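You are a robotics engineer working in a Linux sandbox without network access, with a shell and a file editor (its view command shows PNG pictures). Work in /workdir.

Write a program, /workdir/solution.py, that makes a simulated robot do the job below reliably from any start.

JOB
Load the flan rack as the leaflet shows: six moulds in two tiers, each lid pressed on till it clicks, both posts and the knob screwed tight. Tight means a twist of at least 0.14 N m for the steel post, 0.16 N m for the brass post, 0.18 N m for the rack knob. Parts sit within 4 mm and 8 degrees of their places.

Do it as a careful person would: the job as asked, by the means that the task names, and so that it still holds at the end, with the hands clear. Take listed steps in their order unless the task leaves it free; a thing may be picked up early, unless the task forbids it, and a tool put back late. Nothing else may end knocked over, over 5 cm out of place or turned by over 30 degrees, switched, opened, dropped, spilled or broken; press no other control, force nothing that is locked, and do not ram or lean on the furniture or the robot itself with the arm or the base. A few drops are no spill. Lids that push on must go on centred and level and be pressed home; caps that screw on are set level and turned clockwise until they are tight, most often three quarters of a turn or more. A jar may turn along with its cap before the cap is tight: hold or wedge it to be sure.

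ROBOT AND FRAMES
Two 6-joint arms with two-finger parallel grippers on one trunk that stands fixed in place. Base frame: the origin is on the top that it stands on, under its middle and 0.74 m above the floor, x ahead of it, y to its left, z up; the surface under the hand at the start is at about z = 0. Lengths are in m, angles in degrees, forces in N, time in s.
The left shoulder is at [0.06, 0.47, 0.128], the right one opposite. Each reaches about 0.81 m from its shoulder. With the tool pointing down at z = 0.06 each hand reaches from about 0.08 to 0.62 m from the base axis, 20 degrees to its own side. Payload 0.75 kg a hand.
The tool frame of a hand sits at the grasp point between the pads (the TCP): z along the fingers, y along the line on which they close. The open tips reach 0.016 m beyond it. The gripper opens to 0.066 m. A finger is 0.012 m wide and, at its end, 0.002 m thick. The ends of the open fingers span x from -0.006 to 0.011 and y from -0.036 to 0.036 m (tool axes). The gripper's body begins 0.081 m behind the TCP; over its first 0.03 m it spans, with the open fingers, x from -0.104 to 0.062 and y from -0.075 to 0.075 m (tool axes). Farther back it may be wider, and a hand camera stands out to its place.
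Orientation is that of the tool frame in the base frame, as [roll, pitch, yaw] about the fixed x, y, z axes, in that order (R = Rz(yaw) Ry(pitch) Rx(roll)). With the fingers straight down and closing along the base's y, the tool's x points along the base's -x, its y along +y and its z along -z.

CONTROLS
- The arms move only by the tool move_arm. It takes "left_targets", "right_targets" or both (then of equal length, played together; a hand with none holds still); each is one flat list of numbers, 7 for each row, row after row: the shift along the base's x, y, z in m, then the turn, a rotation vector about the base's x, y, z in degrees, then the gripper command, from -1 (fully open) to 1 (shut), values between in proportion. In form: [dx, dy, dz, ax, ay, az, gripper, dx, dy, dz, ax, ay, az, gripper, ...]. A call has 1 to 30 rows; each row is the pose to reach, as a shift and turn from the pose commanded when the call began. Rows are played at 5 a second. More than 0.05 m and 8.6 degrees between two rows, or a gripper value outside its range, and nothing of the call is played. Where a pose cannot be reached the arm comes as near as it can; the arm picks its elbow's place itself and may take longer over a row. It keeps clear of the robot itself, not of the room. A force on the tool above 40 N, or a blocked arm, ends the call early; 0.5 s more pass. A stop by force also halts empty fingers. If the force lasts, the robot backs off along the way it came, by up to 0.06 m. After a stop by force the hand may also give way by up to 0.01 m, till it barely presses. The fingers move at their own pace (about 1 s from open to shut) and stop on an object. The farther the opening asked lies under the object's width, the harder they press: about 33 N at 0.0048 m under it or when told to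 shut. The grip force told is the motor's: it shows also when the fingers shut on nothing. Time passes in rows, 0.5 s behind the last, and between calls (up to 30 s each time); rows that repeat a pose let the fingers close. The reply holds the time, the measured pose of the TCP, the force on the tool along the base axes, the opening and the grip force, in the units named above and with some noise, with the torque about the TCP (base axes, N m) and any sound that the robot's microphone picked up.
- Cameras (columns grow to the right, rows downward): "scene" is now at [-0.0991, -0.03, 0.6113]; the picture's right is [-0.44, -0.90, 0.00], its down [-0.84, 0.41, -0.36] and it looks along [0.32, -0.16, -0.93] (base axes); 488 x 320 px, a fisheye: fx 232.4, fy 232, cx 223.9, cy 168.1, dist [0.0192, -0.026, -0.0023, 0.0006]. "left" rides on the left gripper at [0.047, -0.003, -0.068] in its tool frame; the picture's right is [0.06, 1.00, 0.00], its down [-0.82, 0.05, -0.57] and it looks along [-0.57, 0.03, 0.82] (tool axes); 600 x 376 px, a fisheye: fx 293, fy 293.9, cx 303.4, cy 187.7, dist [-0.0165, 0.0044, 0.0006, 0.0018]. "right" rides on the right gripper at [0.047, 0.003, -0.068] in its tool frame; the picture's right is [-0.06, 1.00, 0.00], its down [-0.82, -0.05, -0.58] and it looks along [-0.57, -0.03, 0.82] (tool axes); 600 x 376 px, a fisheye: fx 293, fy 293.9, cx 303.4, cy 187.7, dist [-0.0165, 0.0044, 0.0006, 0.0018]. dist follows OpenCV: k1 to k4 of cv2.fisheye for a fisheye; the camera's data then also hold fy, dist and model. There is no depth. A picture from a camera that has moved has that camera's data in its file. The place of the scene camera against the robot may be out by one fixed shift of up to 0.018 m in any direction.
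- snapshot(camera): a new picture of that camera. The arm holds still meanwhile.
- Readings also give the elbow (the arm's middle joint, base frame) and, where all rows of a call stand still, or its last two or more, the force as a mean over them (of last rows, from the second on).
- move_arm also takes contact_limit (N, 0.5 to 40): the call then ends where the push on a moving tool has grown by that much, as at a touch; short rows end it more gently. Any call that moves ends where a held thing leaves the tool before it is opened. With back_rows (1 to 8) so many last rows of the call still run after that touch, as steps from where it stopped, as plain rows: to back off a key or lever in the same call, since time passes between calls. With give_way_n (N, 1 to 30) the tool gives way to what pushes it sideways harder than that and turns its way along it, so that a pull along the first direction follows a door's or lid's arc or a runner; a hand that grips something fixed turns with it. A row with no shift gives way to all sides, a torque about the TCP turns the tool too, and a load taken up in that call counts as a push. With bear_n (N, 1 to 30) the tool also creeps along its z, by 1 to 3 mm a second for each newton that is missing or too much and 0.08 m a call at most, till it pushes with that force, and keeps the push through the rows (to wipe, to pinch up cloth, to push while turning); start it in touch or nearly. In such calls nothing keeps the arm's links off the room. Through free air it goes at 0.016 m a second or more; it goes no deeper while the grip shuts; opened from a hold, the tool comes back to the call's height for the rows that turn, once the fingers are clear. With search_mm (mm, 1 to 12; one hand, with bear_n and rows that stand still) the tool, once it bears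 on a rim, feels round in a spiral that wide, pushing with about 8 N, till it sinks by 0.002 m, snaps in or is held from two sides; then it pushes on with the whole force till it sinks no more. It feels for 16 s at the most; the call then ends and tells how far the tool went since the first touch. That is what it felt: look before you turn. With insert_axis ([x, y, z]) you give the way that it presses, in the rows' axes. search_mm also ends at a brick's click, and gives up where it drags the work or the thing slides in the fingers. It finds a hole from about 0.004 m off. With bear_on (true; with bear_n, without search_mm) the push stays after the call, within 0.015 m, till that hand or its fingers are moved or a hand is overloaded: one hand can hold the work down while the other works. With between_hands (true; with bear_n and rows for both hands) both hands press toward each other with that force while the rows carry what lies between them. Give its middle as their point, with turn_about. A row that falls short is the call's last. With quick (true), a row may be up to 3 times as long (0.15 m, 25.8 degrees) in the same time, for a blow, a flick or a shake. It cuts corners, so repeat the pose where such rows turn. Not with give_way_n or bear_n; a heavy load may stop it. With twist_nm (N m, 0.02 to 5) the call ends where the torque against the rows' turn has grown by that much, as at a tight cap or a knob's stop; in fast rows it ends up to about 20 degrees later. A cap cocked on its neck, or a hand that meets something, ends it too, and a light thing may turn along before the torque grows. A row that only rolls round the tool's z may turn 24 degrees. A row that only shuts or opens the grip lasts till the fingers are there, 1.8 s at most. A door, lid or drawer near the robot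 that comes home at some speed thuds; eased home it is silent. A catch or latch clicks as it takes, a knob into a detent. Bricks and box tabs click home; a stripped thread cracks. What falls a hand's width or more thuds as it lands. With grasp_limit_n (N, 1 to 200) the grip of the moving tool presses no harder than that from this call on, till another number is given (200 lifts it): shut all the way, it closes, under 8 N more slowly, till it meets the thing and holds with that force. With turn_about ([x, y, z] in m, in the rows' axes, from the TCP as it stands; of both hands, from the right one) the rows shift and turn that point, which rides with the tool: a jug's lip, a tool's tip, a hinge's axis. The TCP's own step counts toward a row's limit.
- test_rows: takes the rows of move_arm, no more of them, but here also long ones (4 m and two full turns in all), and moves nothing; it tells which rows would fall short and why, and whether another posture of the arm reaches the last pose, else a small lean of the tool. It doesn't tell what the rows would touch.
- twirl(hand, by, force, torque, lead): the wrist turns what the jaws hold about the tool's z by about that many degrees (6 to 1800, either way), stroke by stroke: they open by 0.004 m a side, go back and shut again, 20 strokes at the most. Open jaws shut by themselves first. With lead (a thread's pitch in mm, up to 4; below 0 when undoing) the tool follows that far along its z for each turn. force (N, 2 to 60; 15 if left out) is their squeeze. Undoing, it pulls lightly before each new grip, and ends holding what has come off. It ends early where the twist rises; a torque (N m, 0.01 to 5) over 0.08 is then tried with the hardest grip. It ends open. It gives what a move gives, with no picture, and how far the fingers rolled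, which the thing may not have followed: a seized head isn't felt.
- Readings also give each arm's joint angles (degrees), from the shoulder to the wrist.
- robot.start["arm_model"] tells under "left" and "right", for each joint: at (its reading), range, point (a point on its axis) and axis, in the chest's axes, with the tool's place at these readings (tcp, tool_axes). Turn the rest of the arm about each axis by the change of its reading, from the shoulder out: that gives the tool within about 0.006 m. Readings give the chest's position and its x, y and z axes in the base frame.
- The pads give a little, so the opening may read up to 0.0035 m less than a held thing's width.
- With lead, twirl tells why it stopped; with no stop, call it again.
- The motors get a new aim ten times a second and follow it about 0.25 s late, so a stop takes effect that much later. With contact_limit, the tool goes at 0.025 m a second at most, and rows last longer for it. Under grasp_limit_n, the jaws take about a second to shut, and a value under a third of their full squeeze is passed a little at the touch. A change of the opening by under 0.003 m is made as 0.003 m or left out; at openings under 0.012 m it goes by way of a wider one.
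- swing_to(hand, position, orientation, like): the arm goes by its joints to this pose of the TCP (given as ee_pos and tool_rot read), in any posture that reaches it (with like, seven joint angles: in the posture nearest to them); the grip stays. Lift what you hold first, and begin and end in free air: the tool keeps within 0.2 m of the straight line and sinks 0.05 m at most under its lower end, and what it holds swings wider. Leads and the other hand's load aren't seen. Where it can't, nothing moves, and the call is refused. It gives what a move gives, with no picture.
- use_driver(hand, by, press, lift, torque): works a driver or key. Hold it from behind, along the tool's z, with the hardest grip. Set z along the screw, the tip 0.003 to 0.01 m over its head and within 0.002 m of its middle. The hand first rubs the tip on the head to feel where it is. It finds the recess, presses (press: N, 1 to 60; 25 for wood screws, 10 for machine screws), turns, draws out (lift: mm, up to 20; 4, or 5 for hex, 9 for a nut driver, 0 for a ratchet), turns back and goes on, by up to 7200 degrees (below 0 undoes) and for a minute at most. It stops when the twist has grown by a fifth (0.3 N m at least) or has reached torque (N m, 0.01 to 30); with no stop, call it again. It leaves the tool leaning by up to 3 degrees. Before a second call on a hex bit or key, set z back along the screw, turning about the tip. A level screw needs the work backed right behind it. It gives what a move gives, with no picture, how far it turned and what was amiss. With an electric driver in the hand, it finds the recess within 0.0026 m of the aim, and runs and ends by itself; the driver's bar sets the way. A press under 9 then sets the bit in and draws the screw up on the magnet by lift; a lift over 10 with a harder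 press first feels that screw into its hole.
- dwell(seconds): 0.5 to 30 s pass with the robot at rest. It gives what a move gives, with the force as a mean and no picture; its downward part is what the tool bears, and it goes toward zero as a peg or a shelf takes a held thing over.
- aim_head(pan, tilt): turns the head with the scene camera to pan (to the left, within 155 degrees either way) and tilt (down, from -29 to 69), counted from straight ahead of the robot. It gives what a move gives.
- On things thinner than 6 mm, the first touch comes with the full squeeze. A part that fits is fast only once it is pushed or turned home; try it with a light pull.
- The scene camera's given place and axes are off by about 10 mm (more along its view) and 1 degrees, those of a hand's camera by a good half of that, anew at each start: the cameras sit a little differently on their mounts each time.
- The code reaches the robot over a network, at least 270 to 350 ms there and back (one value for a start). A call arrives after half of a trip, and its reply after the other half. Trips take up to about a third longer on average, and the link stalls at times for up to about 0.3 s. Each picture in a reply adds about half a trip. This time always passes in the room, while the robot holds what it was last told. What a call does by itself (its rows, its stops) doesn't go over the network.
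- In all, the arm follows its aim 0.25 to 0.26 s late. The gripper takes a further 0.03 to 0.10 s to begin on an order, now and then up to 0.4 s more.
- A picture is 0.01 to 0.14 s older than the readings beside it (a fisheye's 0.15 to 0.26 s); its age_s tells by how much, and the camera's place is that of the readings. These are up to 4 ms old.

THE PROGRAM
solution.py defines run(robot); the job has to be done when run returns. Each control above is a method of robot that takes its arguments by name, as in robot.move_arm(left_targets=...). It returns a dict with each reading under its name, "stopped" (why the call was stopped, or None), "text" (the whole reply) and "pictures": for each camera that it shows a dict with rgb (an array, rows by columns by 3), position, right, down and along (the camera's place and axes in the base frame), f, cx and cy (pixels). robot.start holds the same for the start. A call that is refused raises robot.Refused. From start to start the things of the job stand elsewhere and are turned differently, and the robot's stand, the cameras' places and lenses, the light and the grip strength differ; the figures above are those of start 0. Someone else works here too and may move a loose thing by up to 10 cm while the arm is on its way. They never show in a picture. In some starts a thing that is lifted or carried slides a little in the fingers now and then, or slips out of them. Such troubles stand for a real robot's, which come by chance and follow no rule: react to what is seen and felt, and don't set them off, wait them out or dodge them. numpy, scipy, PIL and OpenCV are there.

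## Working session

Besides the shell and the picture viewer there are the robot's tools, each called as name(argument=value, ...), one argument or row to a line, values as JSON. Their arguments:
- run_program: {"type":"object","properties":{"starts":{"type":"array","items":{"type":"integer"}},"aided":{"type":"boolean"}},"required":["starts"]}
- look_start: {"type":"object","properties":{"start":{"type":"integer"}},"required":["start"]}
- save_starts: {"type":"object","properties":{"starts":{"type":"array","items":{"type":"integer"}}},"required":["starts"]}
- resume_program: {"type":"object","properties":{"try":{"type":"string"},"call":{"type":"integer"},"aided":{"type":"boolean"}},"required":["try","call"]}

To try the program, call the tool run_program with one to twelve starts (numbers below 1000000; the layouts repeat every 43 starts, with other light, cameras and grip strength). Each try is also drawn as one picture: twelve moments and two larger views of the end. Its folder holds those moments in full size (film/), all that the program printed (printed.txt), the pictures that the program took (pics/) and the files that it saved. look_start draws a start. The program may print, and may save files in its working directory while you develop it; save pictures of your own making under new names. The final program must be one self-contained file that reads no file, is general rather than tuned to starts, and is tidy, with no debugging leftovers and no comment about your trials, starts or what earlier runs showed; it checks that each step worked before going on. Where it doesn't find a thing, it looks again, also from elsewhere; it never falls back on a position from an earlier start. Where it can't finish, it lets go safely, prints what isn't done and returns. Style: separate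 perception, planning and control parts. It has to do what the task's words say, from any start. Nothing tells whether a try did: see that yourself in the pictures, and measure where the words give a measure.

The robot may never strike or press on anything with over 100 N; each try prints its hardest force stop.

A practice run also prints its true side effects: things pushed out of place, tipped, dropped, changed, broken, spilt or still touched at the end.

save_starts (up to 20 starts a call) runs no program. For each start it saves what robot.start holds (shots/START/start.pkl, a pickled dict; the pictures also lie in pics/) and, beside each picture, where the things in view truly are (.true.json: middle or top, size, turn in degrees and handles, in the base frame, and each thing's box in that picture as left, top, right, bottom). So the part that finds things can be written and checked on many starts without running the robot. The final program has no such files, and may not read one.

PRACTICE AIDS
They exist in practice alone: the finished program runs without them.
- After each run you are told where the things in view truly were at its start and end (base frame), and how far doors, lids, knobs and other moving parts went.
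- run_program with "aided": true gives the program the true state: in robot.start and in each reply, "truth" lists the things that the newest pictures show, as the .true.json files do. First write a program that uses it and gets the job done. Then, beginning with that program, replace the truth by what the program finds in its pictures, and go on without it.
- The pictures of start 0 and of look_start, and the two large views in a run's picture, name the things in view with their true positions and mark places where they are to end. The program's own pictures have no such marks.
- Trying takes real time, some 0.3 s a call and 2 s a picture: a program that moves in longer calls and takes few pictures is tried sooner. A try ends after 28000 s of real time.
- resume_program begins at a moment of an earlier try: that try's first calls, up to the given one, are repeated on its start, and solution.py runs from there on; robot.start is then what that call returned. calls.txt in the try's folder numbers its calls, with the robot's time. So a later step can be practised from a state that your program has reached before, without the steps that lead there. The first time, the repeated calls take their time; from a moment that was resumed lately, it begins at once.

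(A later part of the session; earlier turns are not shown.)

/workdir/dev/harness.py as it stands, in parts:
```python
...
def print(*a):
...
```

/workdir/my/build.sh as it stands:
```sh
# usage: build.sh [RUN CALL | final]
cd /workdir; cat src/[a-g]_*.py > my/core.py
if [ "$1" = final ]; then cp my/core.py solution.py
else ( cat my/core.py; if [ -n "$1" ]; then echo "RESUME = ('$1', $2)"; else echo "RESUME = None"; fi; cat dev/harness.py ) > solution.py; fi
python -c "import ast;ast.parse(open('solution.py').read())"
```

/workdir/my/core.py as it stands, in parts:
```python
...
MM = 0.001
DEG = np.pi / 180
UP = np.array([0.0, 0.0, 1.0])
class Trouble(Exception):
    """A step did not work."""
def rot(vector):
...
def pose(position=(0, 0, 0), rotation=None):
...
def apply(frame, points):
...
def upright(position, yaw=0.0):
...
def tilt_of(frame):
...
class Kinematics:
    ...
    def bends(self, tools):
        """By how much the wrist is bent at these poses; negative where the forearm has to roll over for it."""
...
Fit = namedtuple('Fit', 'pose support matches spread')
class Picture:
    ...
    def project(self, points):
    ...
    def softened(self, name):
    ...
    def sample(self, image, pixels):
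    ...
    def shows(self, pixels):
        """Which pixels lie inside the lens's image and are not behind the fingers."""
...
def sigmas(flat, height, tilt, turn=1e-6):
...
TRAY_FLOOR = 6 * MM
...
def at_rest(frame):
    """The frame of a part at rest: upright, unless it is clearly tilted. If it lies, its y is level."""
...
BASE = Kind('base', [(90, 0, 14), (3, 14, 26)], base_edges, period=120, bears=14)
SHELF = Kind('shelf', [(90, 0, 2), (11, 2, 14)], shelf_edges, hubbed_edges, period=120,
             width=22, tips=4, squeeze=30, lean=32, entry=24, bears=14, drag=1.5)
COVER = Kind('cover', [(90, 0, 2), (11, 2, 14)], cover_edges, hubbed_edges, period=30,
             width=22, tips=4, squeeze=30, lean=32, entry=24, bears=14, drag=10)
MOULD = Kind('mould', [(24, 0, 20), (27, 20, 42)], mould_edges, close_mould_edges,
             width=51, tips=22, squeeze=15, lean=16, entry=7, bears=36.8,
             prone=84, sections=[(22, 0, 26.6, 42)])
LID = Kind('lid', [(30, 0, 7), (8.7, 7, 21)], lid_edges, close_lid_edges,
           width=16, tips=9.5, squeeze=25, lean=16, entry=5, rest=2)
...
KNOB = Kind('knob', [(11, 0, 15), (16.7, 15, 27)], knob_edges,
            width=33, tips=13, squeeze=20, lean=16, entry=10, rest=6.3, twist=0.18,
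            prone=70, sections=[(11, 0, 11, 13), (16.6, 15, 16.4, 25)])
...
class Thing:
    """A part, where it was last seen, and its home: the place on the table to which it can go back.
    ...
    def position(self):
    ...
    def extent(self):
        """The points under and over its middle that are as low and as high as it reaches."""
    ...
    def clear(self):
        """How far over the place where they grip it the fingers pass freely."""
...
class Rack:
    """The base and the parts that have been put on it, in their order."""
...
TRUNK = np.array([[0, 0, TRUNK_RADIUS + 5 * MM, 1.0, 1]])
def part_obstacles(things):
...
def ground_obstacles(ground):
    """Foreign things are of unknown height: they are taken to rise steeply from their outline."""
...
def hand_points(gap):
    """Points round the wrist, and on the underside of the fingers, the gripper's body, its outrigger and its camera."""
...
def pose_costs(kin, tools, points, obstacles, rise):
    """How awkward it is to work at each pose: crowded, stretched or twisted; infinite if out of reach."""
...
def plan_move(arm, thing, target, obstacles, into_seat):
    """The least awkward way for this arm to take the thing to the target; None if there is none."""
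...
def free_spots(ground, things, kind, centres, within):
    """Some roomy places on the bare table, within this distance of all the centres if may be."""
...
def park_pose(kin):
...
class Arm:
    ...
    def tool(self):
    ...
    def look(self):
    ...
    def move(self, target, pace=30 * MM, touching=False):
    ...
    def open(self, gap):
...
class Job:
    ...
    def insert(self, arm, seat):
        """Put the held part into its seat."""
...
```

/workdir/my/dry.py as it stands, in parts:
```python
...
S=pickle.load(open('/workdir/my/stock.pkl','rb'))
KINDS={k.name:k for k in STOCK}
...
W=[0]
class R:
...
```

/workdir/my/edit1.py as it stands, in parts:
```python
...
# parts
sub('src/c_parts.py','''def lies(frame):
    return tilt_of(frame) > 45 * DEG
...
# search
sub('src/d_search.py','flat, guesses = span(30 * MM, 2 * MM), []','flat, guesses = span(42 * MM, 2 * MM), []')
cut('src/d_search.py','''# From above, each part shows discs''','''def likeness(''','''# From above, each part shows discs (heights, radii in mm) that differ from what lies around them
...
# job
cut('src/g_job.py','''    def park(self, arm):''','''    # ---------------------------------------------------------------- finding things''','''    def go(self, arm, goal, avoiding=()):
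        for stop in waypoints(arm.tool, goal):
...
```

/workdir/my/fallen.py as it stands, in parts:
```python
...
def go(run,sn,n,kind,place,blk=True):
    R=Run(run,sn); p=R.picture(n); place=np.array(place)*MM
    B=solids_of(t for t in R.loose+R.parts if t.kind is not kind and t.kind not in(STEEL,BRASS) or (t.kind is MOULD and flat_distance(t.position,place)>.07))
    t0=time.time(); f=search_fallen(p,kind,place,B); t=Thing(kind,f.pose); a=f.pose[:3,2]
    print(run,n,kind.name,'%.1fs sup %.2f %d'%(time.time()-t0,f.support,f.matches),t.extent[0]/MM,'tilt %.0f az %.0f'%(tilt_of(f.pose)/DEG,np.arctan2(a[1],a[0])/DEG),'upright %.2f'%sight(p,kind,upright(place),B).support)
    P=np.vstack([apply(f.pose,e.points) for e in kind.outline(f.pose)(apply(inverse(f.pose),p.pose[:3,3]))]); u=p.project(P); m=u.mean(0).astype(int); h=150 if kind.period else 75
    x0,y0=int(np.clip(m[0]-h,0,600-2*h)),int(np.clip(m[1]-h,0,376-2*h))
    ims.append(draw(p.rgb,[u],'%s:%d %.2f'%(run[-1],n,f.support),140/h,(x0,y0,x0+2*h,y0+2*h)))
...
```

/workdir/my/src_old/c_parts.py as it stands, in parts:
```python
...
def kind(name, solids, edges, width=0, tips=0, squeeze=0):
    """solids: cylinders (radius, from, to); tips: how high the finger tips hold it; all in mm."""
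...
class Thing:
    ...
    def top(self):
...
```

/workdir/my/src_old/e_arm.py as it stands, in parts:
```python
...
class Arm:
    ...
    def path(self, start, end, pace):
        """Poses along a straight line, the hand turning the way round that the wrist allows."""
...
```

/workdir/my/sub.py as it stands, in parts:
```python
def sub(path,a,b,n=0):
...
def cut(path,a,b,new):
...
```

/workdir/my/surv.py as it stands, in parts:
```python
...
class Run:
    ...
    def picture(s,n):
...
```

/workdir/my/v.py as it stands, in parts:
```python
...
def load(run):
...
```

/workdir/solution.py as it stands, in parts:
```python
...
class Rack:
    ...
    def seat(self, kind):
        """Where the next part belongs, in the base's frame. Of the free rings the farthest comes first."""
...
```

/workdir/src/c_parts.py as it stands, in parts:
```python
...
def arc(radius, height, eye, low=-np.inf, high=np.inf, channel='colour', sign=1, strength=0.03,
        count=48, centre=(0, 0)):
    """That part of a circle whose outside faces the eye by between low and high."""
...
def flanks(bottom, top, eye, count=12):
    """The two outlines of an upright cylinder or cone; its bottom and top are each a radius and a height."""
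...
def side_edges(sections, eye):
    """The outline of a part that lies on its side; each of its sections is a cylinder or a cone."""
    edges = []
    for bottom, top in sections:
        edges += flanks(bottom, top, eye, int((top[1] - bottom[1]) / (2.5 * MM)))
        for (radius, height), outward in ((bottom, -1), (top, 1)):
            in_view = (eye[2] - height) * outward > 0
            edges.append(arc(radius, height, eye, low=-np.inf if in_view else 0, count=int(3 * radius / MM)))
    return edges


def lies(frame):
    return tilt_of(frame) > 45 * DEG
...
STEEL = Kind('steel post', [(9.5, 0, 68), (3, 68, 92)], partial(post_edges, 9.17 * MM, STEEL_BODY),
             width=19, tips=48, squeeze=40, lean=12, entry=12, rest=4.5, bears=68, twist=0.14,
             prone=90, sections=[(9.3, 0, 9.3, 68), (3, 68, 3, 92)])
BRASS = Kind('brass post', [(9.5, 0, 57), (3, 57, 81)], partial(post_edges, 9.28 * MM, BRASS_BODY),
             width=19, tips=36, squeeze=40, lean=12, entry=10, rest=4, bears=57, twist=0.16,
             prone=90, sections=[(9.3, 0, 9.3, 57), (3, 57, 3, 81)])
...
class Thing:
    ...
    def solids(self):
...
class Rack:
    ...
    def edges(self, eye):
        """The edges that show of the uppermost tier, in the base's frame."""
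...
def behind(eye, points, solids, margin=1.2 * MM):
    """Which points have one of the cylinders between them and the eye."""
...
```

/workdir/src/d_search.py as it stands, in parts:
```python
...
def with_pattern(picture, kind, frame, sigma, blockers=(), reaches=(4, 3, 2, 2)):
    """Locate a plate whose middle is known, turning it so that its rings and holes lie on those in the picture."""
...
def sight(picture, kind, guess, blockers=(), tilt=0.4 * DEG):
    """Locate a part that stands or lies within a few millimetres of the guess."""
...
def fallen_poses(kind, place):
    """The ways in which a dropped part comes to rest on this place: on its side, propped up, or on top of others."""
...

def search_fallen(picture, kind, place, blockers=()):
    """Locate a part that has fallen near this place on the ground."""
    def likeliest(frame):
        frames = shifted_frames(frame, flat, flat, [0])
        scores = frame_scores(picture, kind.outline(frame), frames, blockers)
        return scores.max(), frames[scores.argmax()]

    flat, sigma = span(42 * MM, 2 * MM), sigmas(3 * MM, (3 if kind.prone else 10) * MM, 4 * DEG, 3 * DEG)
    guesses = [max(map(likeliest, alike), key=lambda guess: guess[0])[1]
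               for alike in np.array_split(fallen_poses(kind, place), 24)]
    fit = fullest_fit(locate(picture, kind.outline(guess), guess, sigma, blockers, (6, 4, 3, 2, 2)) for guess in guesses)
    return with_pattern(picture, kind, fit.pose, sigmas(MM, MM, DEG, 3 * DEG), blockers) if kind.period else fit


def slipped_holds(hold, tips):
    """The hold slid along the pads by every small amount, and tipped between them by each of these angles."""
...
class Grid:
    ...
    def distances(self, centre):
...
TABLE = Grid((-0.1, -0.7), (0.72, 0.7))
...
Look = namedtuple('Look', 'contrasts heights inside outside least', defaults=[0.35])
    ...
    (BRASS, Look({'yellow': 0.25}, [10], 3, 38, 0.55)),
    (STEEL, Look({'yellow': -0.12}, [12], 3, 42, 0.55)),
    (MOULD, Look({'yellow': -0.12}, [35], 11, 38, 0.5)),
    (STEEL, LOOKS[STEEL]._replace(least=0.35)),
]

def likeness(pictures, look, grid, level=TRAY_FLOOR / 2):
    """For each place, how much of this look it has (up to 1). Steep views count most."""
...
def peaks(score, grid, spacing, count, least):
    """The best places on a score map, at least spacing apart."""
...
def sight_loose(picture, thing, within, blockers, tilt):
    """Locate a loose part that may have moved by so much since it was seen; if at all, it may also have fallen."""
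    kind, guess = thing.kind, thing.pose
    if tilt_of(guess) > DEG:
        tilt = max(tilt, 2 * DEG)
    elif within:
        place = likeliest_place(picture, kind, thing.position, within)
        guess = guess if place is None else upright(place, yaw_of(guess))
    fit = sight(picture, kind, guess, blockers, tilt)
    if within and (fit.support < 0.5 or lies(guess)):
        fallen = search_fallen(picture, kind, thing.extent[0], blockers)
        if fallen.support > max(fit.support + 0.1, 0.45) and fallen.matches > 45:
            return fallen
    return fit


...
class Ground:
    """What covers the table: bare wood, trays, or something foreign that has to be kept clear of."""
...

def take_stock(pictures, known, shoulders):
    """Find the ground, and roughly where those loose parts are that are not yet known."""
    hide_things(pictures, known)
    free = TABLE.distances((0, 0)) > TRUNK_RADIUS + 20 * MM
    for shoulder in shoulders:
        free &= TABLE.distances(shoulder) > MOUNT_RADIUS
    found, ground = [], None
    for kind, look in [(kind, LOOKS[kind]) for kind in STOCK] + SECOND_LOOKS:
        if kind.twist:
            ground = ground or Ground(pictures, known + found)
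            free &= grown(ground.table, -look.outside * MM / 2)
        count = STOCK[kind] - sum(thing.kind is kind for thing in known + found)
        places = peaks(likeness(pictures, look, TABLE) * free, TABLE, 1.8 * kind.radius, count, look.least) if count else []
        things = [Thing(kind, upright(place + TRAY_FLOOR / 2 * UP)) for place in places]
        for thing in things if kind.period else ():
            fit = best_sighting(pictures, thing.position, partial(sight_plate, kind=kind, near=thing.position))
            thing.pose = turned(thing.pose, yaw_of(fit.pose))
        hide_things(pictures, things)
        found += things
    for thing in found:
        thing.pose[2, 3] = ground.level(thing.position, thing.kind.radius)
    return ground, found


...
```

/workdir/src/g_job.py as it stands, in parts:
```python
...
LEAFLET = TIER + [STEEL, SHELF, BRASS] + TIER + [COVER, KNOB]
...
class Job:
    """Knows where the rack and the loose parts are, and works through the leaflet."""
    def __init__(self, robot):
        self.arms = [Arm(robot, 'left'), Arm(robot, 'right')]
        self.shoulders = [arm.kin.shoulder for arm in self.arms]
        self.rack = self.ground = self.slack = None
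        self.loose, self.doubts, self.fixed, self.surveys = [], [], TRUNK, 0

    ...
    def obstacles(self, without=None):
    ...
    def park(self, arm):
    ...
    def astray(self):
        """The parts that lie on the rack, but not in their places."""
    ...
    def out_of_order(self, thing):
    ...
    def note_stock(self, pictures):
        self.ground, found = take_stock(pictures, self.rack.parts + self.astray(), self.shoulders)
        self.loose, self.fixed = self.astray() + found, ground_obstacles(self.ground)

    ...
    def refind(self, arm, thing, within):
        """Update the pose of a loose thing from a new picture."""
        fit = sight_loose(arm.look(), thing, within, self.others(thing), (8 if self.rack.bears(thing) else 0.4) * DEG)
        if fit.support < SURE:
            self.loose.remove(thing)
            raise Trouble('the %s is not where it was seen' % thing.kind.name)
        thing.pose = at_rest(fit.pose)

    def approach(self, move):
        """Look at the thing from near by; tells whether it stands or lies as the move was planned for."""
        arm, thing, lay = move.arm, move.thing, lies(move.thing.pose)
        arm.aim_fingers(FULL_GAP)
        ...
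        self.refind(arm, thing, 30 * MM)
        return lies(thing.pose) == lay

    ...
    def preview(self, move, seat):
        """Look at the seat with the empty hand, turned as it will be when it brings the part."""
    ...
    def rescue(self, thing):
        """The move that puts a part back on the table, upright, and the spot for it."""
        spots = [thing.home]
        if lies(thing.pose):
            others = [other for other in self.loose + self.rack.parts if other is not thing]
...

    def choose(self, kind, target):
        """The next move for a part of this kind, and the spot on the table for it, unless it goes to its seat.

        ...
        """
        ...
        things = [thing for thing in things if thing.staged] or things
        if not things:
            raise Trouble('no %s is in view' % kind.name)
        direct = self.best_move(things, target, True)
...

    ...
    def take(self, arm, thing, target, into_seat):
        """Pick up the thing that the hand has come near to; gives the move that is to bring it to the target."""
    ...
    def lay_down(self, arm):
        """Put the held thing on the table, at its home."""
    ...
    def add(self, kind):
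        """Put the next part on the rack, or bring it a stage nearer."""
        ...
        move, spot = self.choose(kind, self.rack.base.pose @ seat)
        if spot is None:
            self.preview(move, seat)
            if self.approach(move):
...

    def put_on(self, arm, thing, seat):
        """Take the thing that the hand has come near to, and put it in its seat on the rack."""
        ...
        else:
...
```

View /workdir/my/a.png

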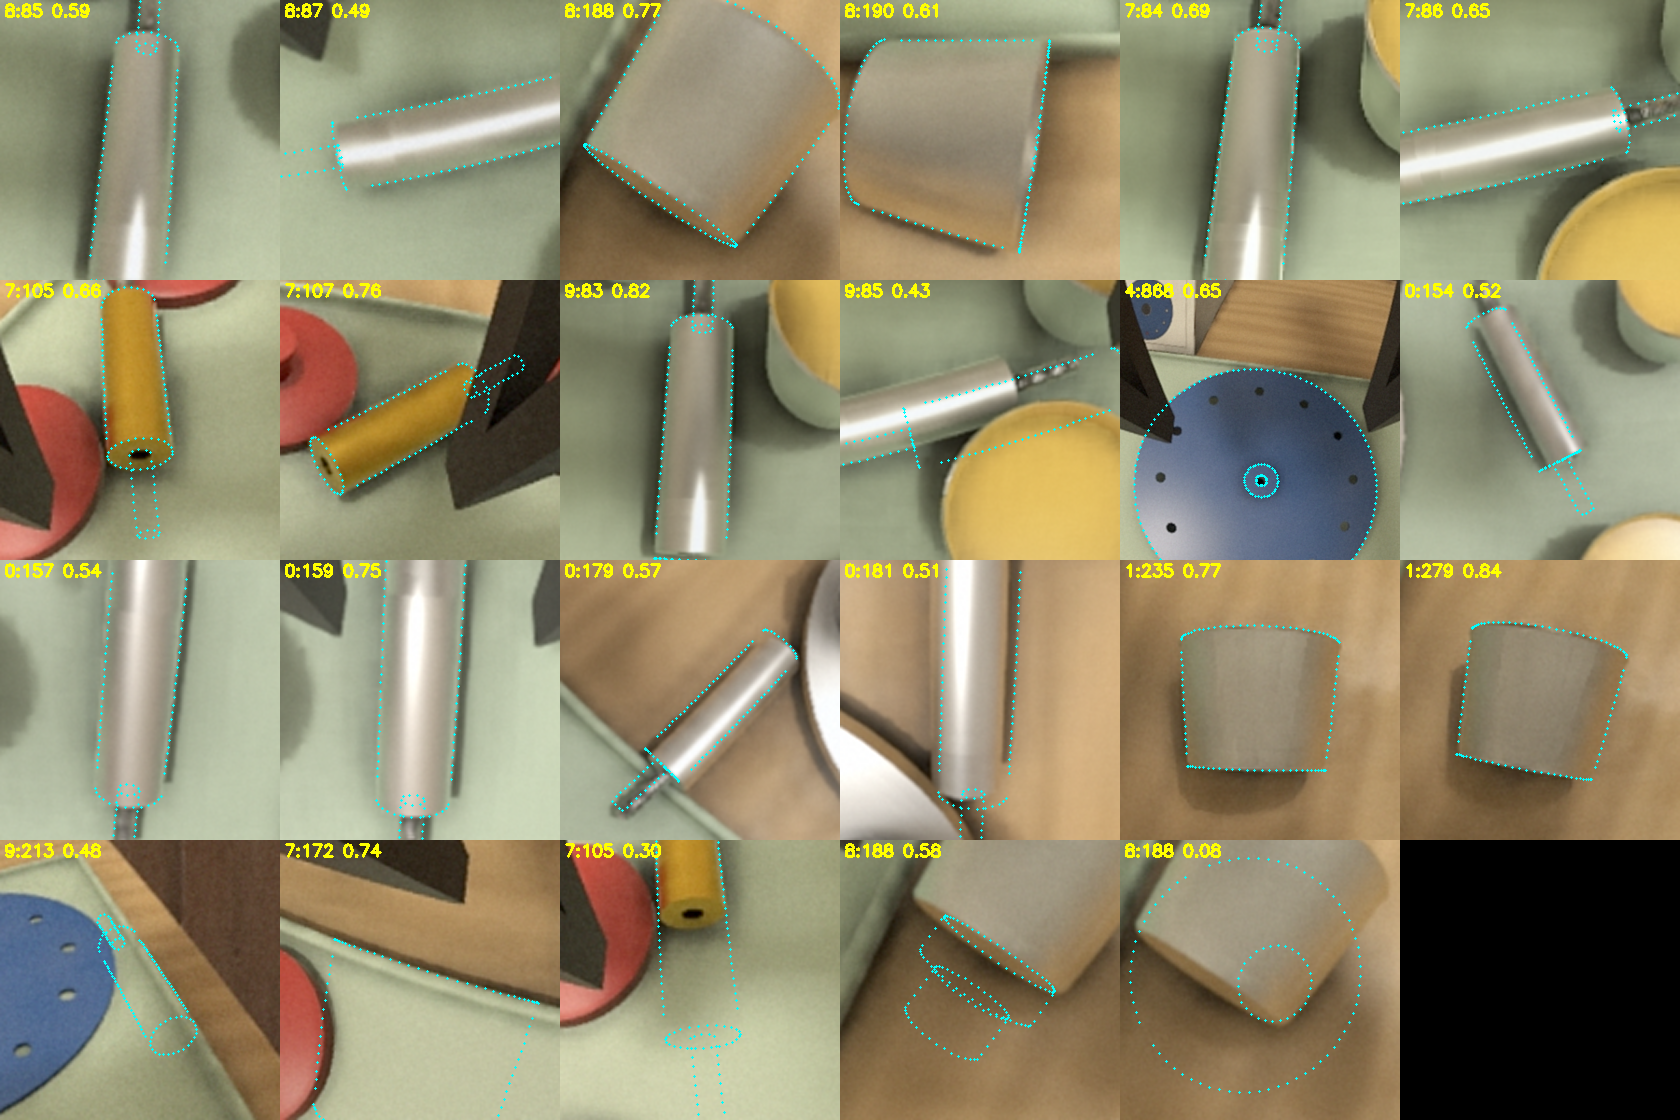

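```bash
cd /workdir && python - <<'E'
import sys; sys.path.insert(0,'my')
from sub import *
cut('src/c_parts.py','''        edges += flanks(bottom, top, eye, int(''','''    return edges


def lies''','''        edges += flanks(bottom, top, eye, int((top[1] - bottom[1]) / (1.8 * MM)))
        for (radius, height), outward in ((bottom, -1), (top, 1)):
            in_view = (eye[2] - height) * outward > 0.25 * np.hypot(eye[0], eye[1])
            edges.append(arc(radius, height, eye, low=-np.inf if in_view else 0, count=int(1.8 * radius / MM)))
''')
sub('src/d_search.py','''def search_fallen(picture''','''def stud_shows(picture, kind, blockers, frame):
    """How far a thin bar shows where the stud of a lying post belongs; below 0 if that place looks bare."""
    eye = picture.pose[:3, 3]
    side = np.cross(frame[:3, 2], eye - frame[:3, 3])
    axis = apply(frame, np.linspace(kind.bears + 5 * MM, kind.height - 3 * MM, 10)[:, None] * UP)
    pixels = picture.project(axis + np.reshape([9, -9, -1.5, 0, 1.5], (-1, 1, 1)) * MM * side / np.linalg.norm(side))
    colours = picture.sample(picture.softened('colour'), pixels)
    contrast = np.linalg.norm(colours[:2, None] - colours[2:], axis=-1).min(0).max(0) / (colours.mean() + 10)
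    seen = picture.shows(pixels).all(0) & ~behind(eye, axis, [*blockers, (frame, *kind.solids[0])])
    return (np.tanh(contrast / 0.2) - 0.5) @ seen


def search_fallen(picture''')
sub('src/d_search.py','''    return with_pattern(picture, kind, fit.pose, sigmas(MM, MM, DEG, 3 * DEG), blockers) if kind.period else fit


def slipped''','''    if kind in (STEEL, BRASS):
        ways = fit.pose, fit.pose @ pose(kind.bears * UP, rot([0, np.pi, 0]))
        return fit._replace(pose=max(ways, key=partial(stud_shows, picture, kind, blockers)))
    return with_pattern(picture, kind, fit.pose, sigmas(MM, MM, DEG, 3 * DEG), blockers) if kind.period else fit


def slipped''')
sub('my/fallen.py',"'upright %.2f'%sight(p,kind,upright(place),B).support)","'stud',kind in(STEEL,BRASS) and np.array([stud_shows(p,kind,B,x) for x in(f.pose,f.pose@pose(kind.bears*UP,rot([0,np.pi,0])))]))")
E
sh my/build.sh; python my/fallen.py
```

```text
018_start8 85 steel post 7.7s sup 0.73 88 [ 334.5  139.6    9.6] tilt 92 az -52 stud [ 2.6 -0.7]
018_start8 87 steel post 7.0s sup 0.68 82 [ 332.1  139.6    8.8] tilt 86 az -53 stud [ 4.3 -3.8]
018_start8 188 mould 4.1s sup 0.79 66 [155.6 119.4  -5.1] tilt 83 az -104 stud False
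018_start8 190 mould 4.1s sup 0.76 64 [154.4 117.5  -5.1] tilt 79 az -106 stud False
018_start7 84 steel post 6.5s sup 0.81 100 [ 327.9  137.5   10.4] tilt 93 az -53 stud [ 3.8 -1.1]
018_start7 86 steel post 6.0s sup 0.44 44 [ 337.   113.8    2.4] tilt 89 az -54 stud [ 4.1  1.7]
018_start7 105 brass post 6.3s sup 0.49 57 [ 336.8 -263.7    6.1] tilt 91 az -141 stud [ 4.2  1.8]
018_start7 107 brass post 6.9s sup 0.56 58 [ 348.9 -254.2    6.8] tilt 89 az 38 stud [ 0. -1.]
018_start9 83 steel post 7.0s sup 0.75 92 [ 323.    87.6    8.3] tilt 92 az -55 stud [ 4.2 -1.4]
018_start9 85 steel post 6.4s sup 0.56 46 [ 320.6   70.2    5.3] tilt 90 az 127 stud [ 4.9  0. ]
017_start4 868 cover 13.7s sup 0.65 124 [ 401.6 -409.3    5.1] tilt 11 az -121 stud False
019_start10 154 steel post 7.0s sup 0.46 56 [ 326.3  164.3    4.1] tilt 90 az -21 stud [ 4.5 -3.8]
019_start10 157 steel post 7.1s sup 0.60 73 [ 325.8  161.7    2. ] tilt 88 az -21 stud [ 4.   1.2]
019_start10 159 steel post 7.2s sup 0.79 96 [ 325.   161.3    9.7] tilt 93 az -20 stud [ 4.5 -1.8]
019_start10 179 steel post 7.8s sup 0.54 65 [371.7  28.9  -1.8] tilt 91 az 87 stud [ 4.8  3.5]
019_start10 181 steel post 7.7s sup 0.53 62 [372.7  31.7  -0.2] tilt 87 az 88 stud [ 5.  4.]
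019_start11 235 mould 4.6s sup 0.79 67 [119.  249.   -4.3] tilt 83 az -79 stud False
019_start11 279 mould 4.5s sup 0.80 68 [119.1 249.   -4.6] tilt 83 az -79 stud False
018_start9 213 steel post 7.5s sup 0.47 61 [ 319.1 -565.     8.3] tilt 91 az -180 stud [ 2.1  1.6]
018_start7 172 mould 4.5s sup 0.41 35 [ 477.5 -286.8   -4.5] tilt 82 az -99 stud False
018_start7 105 steel post 7.4s sup 0.30 39 [ 323.9 -274.    12.4] tilt 92 az 39 stud [ 3.3 -4.3]
018_start8 188 knob 4.1s sup 0.54 14 [182.2 147.7  -4.6] tilt 71 az 160 stud False
018_start8 188 lid 3.6s sup 0.08 6 [148.6 135.7  -0.1] tilt 28 az 148 stud False
```

```bash
cd /workdir && python - <<'E'
import sys; sys.path.insert(0,'my')
from sub import *
sub('src/d_search.py','fallen.matches > 45','fallen.matches > 30')
sub('src/d_search.py','''    (STEEL, Look({'yellow': -0.12}, [12], 3, 42, 0.55)),
    (MOULD, Look({'yellow': -0.12}, [35], 11, 38, 0.5)),
''','''    (MOULD, Look({'yellow': -0.12}, [35], 11, 38, 0.5)),
    (STEEL, Look({'yellow': -0.12}, [12], 3, 42, 0.55)),
''')
sub('src/d_search.py','''def take_stock(pictures, known, shoulders):
    """Find the ground, and roughly where those loose parts are that are not yet known."""''','''def take_stock(pictures, known, shoulders, missed):
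    """Find the ground, and roughly where those loose parts are that are not yet known.

    missed lists things that a closer look has not borne out; their places count less.
    """''')
sub('src/d_search.py','''        places = peaks(likeness(pictures, look, TABLE) * free, TABLE, 1.8 * kind.radius, count, look.least) if count else []
        things = [Thing(kind, upright(place + TRAY_FLOOR / 2 * UP)) for place in places]
''','''        if not count:
            continue
        misses = sum(TABLE.distances(thing.extent[0]) < 35 * MM for thing in missed if thing.kind is kind)
        score = likeness(pictures, look, TABLE) * free * 0.75 ** misses
        things = [Thing(kind, upright(place + TRAY_FLOOR / 2 * UP))
                  for place in peaks(score, TABLE, 1.8 * kind.radius, count, look.least)]
''')
sub('src/g_job.py','''        self.ground, found = take_stock(pictures, self.rack.parts + self.astray(), self.shoulders)
''','''        self.ground, found = take_stock(pictures, self.rack.parts + self.astray(), self.shoulders, self.missed)
''')
sub('src/g_job.py','self.loose, self.doubts, self.fixed, self.surveys = [], [], TRUNK, 0','self.loose, self.missed, self.doubts, self.fixed, self.surveys = [], [], [], TRUNK, 0')
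sub('src/g_job.py','''            self.loose.remove(thing)
            raise Trouble('the %s is not where''','''            self.loose.remove(thing)
            self.missed.append(thing)
            raise Trouble('the %s is not where''')
sub('src/g_job.py','''        if not things:
            raise Trouble('no %s is in view\'''','''        if not things:
            self.missed.clear()
            raise Trouble('no %s is in view\'''')
sub('src/g_job.py','arm, thing, lay = move.arm, move.thing, lies(move.thing.pose)','arm, thing, axis = move.arm, move.thing, move.thing.pose[:3, 2]')
sub('src/g_job.py','return lies(thing.pose) == lay','return thing.pose[:3, 2] @ axis > np.cos(35 * DEG)')
cut('src/g_job.py','''        spots = [thing.home]
''','''    def choose(''','''        others, plans = [other for other in self.loose + self.rack.parts if other is not thing], []
        for arm in self.arms:
            spots = free_spots(self.ground, others, thing.kind, [thing.position, arm.kin.shoulder], 0.3)
            plans += [(plan_move(arm, thing, spot, self.obstacles(thing), False), spot)
                      for spot in (spots if lies(thing.pose) else [thing.home])]
        if not any(move for move, _ in plans):
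            raise Trouble('neither hand can set the %s right' % thing.kind.name)
        return min(plans, key=lambda plan: plan[0].cost if plan[0] else np.inf)

''')
E
sh my/build.sh; cat > my/right.py <<'E'
"""Planning of the righting of lying parts, on real stocks."""
import sys,time,pickle; sys.path.insert(0,'/workdir/my')
import dry
from dry import *
rng=np.random.default_rng(1)
for s in (0,3,5,9,16):
    R.start=pickle.load(open('/workdir/shots/%d/start.pkl'%s,'rb')); out=[]
    for kind in (STEEL,STEEL,BRASS,BRASS,MOULD,KNOB):
        job=Job(R); b,g,L=S[s]; job.rack=Rack(Thing(BASE,b)); job.ground=Ground.__new__(Ground); job.ground.__dict__=g
        job.loose=[Thing(KINDS[n],p.copy()) for n,p in L]; job.fixed=ground_obstacles(job.ground)
        for k,n in {STEEL:((MOULD,3),(LID,3)),BRASS:((MOULD,3),(LID,3),(SHELF,1),(STEEL,1)),MOULD:(),KNOB:((MOULD,6),(LID,6),(COVER,1),(BRASS,1),(STEEL,1),(SHELF,1))}[kind]:
            for t in sorted((t for t in job.loose if t.kind is k),key=lambda t:-t.position[0])[:n]: job.loose.remove(t)
        t=next(t for t in job.loose if t.kind is kind); O=job.obstacles(t); p0=t.position.copy()
        for _ in range(200):
            t.pose=at_rest(fallen_poses(kind,p0+rng.uniform(-1,1,3)*[.04,.04,0])[rng.integers(90)])
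            P=part_obstacles([t])
            if (np.linalg.norm(P[:,None,:2]-O[:,:2],axis=2)-P[:,2:3]-O[:,2]).min()>0: break
        for a in job.arms: a.aim_known=True; a.move(park_pose(a.kin))
        W[0]=kind.width
        try:
            m,sp=job.rescue(t); tool=(t.pose@m.grasp)[None]; c=pose_costs(m.arm.kin,tool,hand_points(kind.opening),job.obstacles(t),.05)[0]
            txt='%s%s %.0f/%.0f lean %.0f bend %.0f %s'%(kind.name[:2],m.arm.side[0],c,m.cost,tilt_of(-tool[0])/DEG,m.arm.kin.bends(tool)[0]/DEG,sp[:2,3]/MM)
            core.search_fallen=lambda p,k,pl,*a: Fit(t.pose,0,0,None)
            job.add(kind); job.park(m.arm); out.append(txt)
        except Trouble as e: out.append('%s TROUBLE %s %s az %.0f'%(kind.name,e,t.position[:2]/MM,np.arctan2(t.pose[1,2],t.pose[0,2])/DEG))
    print(s,' | '.join(out),flush=True)
E
sed -i 's/^core.likeliest_place=.*/core.likeliest_place=lambda *a: None; core.search_fallen=lambda *a: Fit(None,0,0,None)/' my/dry.py; python my/right.py
```

```text
0 stl 0/5 lean 32 bend 93 [ 78. 228.] | stl 0/5 lean 32 bend 97 [ 78. 228.] | brr 8/8 lean 40 bend 49 [ 148. -366.] | brr 12/12 lean 40 bend 60 [ 148. -366.] | mol 56/63 lean 32 bend 26 [ 78. 228.] | knr 8/8 lean 40 bend 52 [ 120. -164.]
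3 stl 1/5 lean 32 bend 95 [ 70. 172.] | stl 761/761 lean 40 bend 26 [ 60. 308.] | brr 0/13 lean 32 bend 87 [ 138. -264.] | brr 8/8 lean 40 bend 48 [ 138. -264.] | mol 149/149 lean 40 bend 63 [110. 148.] | knr 11/11 lean 40 bend 62 [  86. -310.]
5 stl 22/22 lean 40 bend 23 [ 88. 224.] | stl 3/3 lean 40 bend 31 [104. 234.] | brr 0/5 lean 32 bend 81 [ 112. -198.] | brr 113/113 lean 40 bend 17 [  88. -216.] | mol 270/274 lean 32 bend 48 [150. 220.] | knr 58/61 lean 32 bend 94 [ 128. -252.]
9 stl 196/203 lean 32 bend 23 [164. 268.] | str 41/41 lean 40 bend 33 [  62. -174.] | brr 0/5 lean 32 bend 77 [  56. -202.] | brr 10/11 lean 40 bend 54 [ 142. -346.] | mol 200/205 lean 32 bend 87 [ 62. 138.] | knr 6/6 lean 40 bend 50 [ 150. -362.]
16 steel post TROUBLE there is no way past the things on the table [309. 207.] az -100 | stl 373/373 lean 40 bend 54 [ 66. 290.] | brr 18/18 lean 40 bend 72 [ 138. -336.] | brr 5/5 lean 40 bend 38 [ 138. -336.] | mol 421/425 lean 32 bend 88 [ 92. 140.] | knob TROUBLE the right arm cannot reach there [ 422. -306.] az 28
```

```bash
cd /workdir && sed -e 's/except Trouble as e: out.append/except Trouble as e:\n            import traceback; tb=traceback.extract_tb(sys.exc_info()[2]); print([f.name for f in tb],txt,m.arm.q\/DEG); out.append/' my/right.py | sed 's/^    print(s,.*/    pass/' > my/right2.py && python my/right2.py
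```

```text
['<module>', 'add', 'approach', 'travel', 'go', 'route'] str 105/106 lean 40 bend 30 [ 164. -152.] [ 32. -32. 117.   0.  95.  32.]
['<module>', 'add', 'take', 'travel', 'go', 'follow', 'posture'] knr 682/685 lean 32 bend 101 [ 150. -232.] [ 26.  41.  54.  -1. 117.  -2.]
```

```bash
cd /workdir && python - <<'E'
import sys; sys.path.insert(0,'my')
from sub import *
cut('src/g_job.py','''        if spot is None:
            self.preview(move, seat)''','''    def put_on(''','''        arm, thing, tool = move.arm, move.thing, move.thing.pose @ move.grasp
        try:
            if spot is None:
                self.preview(move, seat)
                if self.approach(move):
                    self.put_on(arm, thing, self.rack.seat(kind) if kind is LID else seat)
            elif self.approach(move):
                thing.staged = not self.out_of_order(thing)
                self.take(arm, thing, spot, False)
                self.lay_down(arm)
        except Trouble:
            arm.shunned.append(tool)
            raise

''')
E
sh my/build.sh && python my/dry.py 3 && cat dev/drop_test.py >> solution.py && python -c "
import solution as s; print(s.LEAFLET[1].name, s.Job.take)"
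```

```text
3 cpu 15 t 900 moR16/48 moL*0/0 moR0/0 moL4/12 liR4/88 liR0/76 liR0/76 stL*0/0 stR0/39 shL*0/0 shR0/6 brR0/1 moL*0/0 moR8/47 moL*0/0 moR0/0 moL8/32 liR8/111 liR0/79 liR8/102 coR0/8 knR0/12
steel post <function _dropping at 0x7f79b3cc1da0>
```

run_program(
  starts=[11,12],
  aided=true,
)

```text
start 11: the program ran to its end; ended at 1216 s after 608 calls; force stops 0; side effects: none; picture: runs/020_start11/film.png
truly, at the start (base frame, m): flan rack base middle [0.295, -0.072, 0.013], turned 179.0 degrees; flan mould middle [0.113, 0.264, 0.021], turned 115.0 degrees; flan mould middle [0.242, 0.351, 0.027], turned -76.0 degrees; flan mould middle [0.233, 0.16, 0.027], turned -90.0 degrees; flan mould middle [0.298, 0.1, 0.027], turned -90.0 degrees; flan mould middle [0.383, 0.121, 0.027], turned 162.0 degrees; flan mould middle [0.468, 0.1, 0.027], turned -90.0 degrees; rack shelf middle [0.406, 0.282, 0.013], turned -90.0 degrees; rack cover middle [0.406, -0.422, 0.013], turned -90.0 degrees; mould lid middle [0.233, -0.48, 0.017], turned -90.0 degrees; mould lid middle [0.257, -0.391, 0.017], turned -120.0 degrees; mould lid middle [0.233, -0.3, 0.017], turned -90.0 degrees; mould lid middle [0.298, -0.24, 0.017], turned -90.0 degrees; mould lid middle [0.383, -0.231, 0.017], turned 133.0 degrees; mould lid middle [0.468, -0.24, 0.017], turned -90.0 degrees; steel post middle [0.312, 0.168, 0.052], turned -90.0 degrees
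truly, at the end (base frame, m): flan rack base middle [0.295, -0.072, 0.013], turned 179.0 degrees; flan mould middle [0.123, 0.265, 0.024], turned 154.0 degrees; flan mould middle [0.242, 0.351, 0.027], turned -76.0 degrees; flan mould middle [0.233, 0.16, 0.027], turned -90.0 degrees; flan mould middle [0.298, 0.1, 0.027], turned -90.0 degrees; flan mould middle [0.343, -0.101, 0.035], turned 90.0 degrees; flan mould middle [0.468, 0.1, 0.027], turned -90.0 degrees; rack shelf middle [0.295, -0.073, 0.089], turned -179.0 degrees; rack cover middle [0.406, -0.422, 0.013], turned -90.0 degrees; mould lid middle [0.233, -0.48, 0.017], turned -90.0 degrees; mould lid middle [0.257, -0.391, 0.017], turned -120.0 degrees; mould lid middle [0.233, -0.3, 0.017], turned -90.0 degrees; mould lid middle [0.298, -0.24, 0.017], turned -90.0 degrees; mould lid middle [0.383, -0.231, 0.017], turned 133.0 degrees; mould lid middle [0.468, -0.24, 0.017], turned -90.0 degrees; steel post middle [0.295, -0.072, 0.06], turned 155.0 degrees
#80 Trouble: test drop.
#185 Trouble: test drop.
#520 Trouble: test drop.
#566 Trouble: the brass post is not where it was seen.
4, in run
    job.work()
    ~~~~~~~~^^
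  File "solution.py", line 2238, in outer
    r = inner(self, *a, **kw)
  File "solution.py", line 2138, in work
    self.step()
    ~~~~~~~~~^^
  File "solution.py", line 2237, in outer
    if before: before(self, *a, **kw)
               ~~~~~~^^^^^^^^^^^^^^^^
  File "solution.py", line 2291, in _step
    with gzip.open('state_%d.pkl' % REC.n, 'wb') as f: _P(f).dump(_plain(s))
                                                       ~~~~~~~~~~^^^^^^^^^^^
_pickle.PicklingError: Can't pickle <class '<run_path>.Thing'>: import of module '<run_path>' failed

start 12: the program ran to its end; ended at 1864 s after 965 calls; force stops 0; side effects: none; picture: runs/020_start12/film.png
truly, at the start (base frame, m): flan rack base middle [0.257, -0.118, 0.013], turned 82.0 degrees; flan mould middle [0.233, 0.29, 0.027], turned -90.0 degrees; flan mould middle [0.233, 0.2, 0.027], turned -90.0 degrees; flan mould middle [0.158, 0.131, 0.021], turned -3.0 degrees; flan mould middle [0.298, 0.05, 0.027], turned -90.0 degrees; flan mould middle [0.387, 0.061, 0.027], turned -103.0 degrees; flan mould middle [0.468, 0.05, 0.027], turned -90.0 degrees; rack shelf middle [0.406, 0.232, 0.013], turned -90.0 degrees; rack cover middle [0.406, -0.472, 0.013], turned -90.0 degrees; mould lid middle [0.233, -0.53, 0.017], turned -90.0 degrees; mould lid middle [0.233, -0.44, 0.017], turned -90.0 degrees; mould lid middle [0.132, -0.354, 0.011], turned 91.0 degrees; mould lid middle [0.298, -0.29, 0.017], turned -90.0 degrees; mould lid middle [0.384, -0.29, 0.017], turned -90.0 degrees; mould lid middle [0.468, -0.29, 0.017], turned -90.0 degrees; steel post middle [0.312, 0.118, 0.052], turned -90.0 degrees
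truly, at the end (base frame, m): flan rack base middle [0.256, -0.119, 0.013], turned 83.0 degrees; flan mould middle [0.233, 0.29, 0.027], turned -90.0 degrees; flan mould middle [0.233, 0.2, 0.027], turned -90.0 degrees; flan mould middle [0.158, 0.131, 0.021], turned -3.0 degrees; flan mould middle [0.312, -0.127, 0.035], turned -106.0 degrees; flan mould middle [0.387, 0.061, 0.027], turned -103.0 degrees; flan mould middle [0.468, 0.05, 0.027], turned -90.0 degrees; rack shelf middle [0.257, -0.12, 0.089], turned -157.0 degrees; rack cover middle [0.257, -0.119, 0.16], turned -36.0 degrees; mould lid middle [0.233, -0.53, 0.017], turned -90.0 degrees; mould lid middle [0.233, -0.44, 0.017], turned -90.0 degrees; mould lid middle [0.132, -0.354, 0.011], turned 91.0 degrees; mould lid middle [0.297, -0.289, 0.017], turned -90.0 degrees; mould lid middle [0.384, -0.288, 0.017], turned -90.0 degrees; mould lid middle [0.468, -0.29, 0.017], turned -90.0 degrees; steel post middle [0.256, -0.119, 0.06], turned 4.0 degrees
#112 Trouble: test drop.
#380 Trouble: test drop.
#596 Trouble: test drop.
#670 Trouble: no knob is in view.
#730 Trouble: test drop.
#965 The rack is loaded.
```

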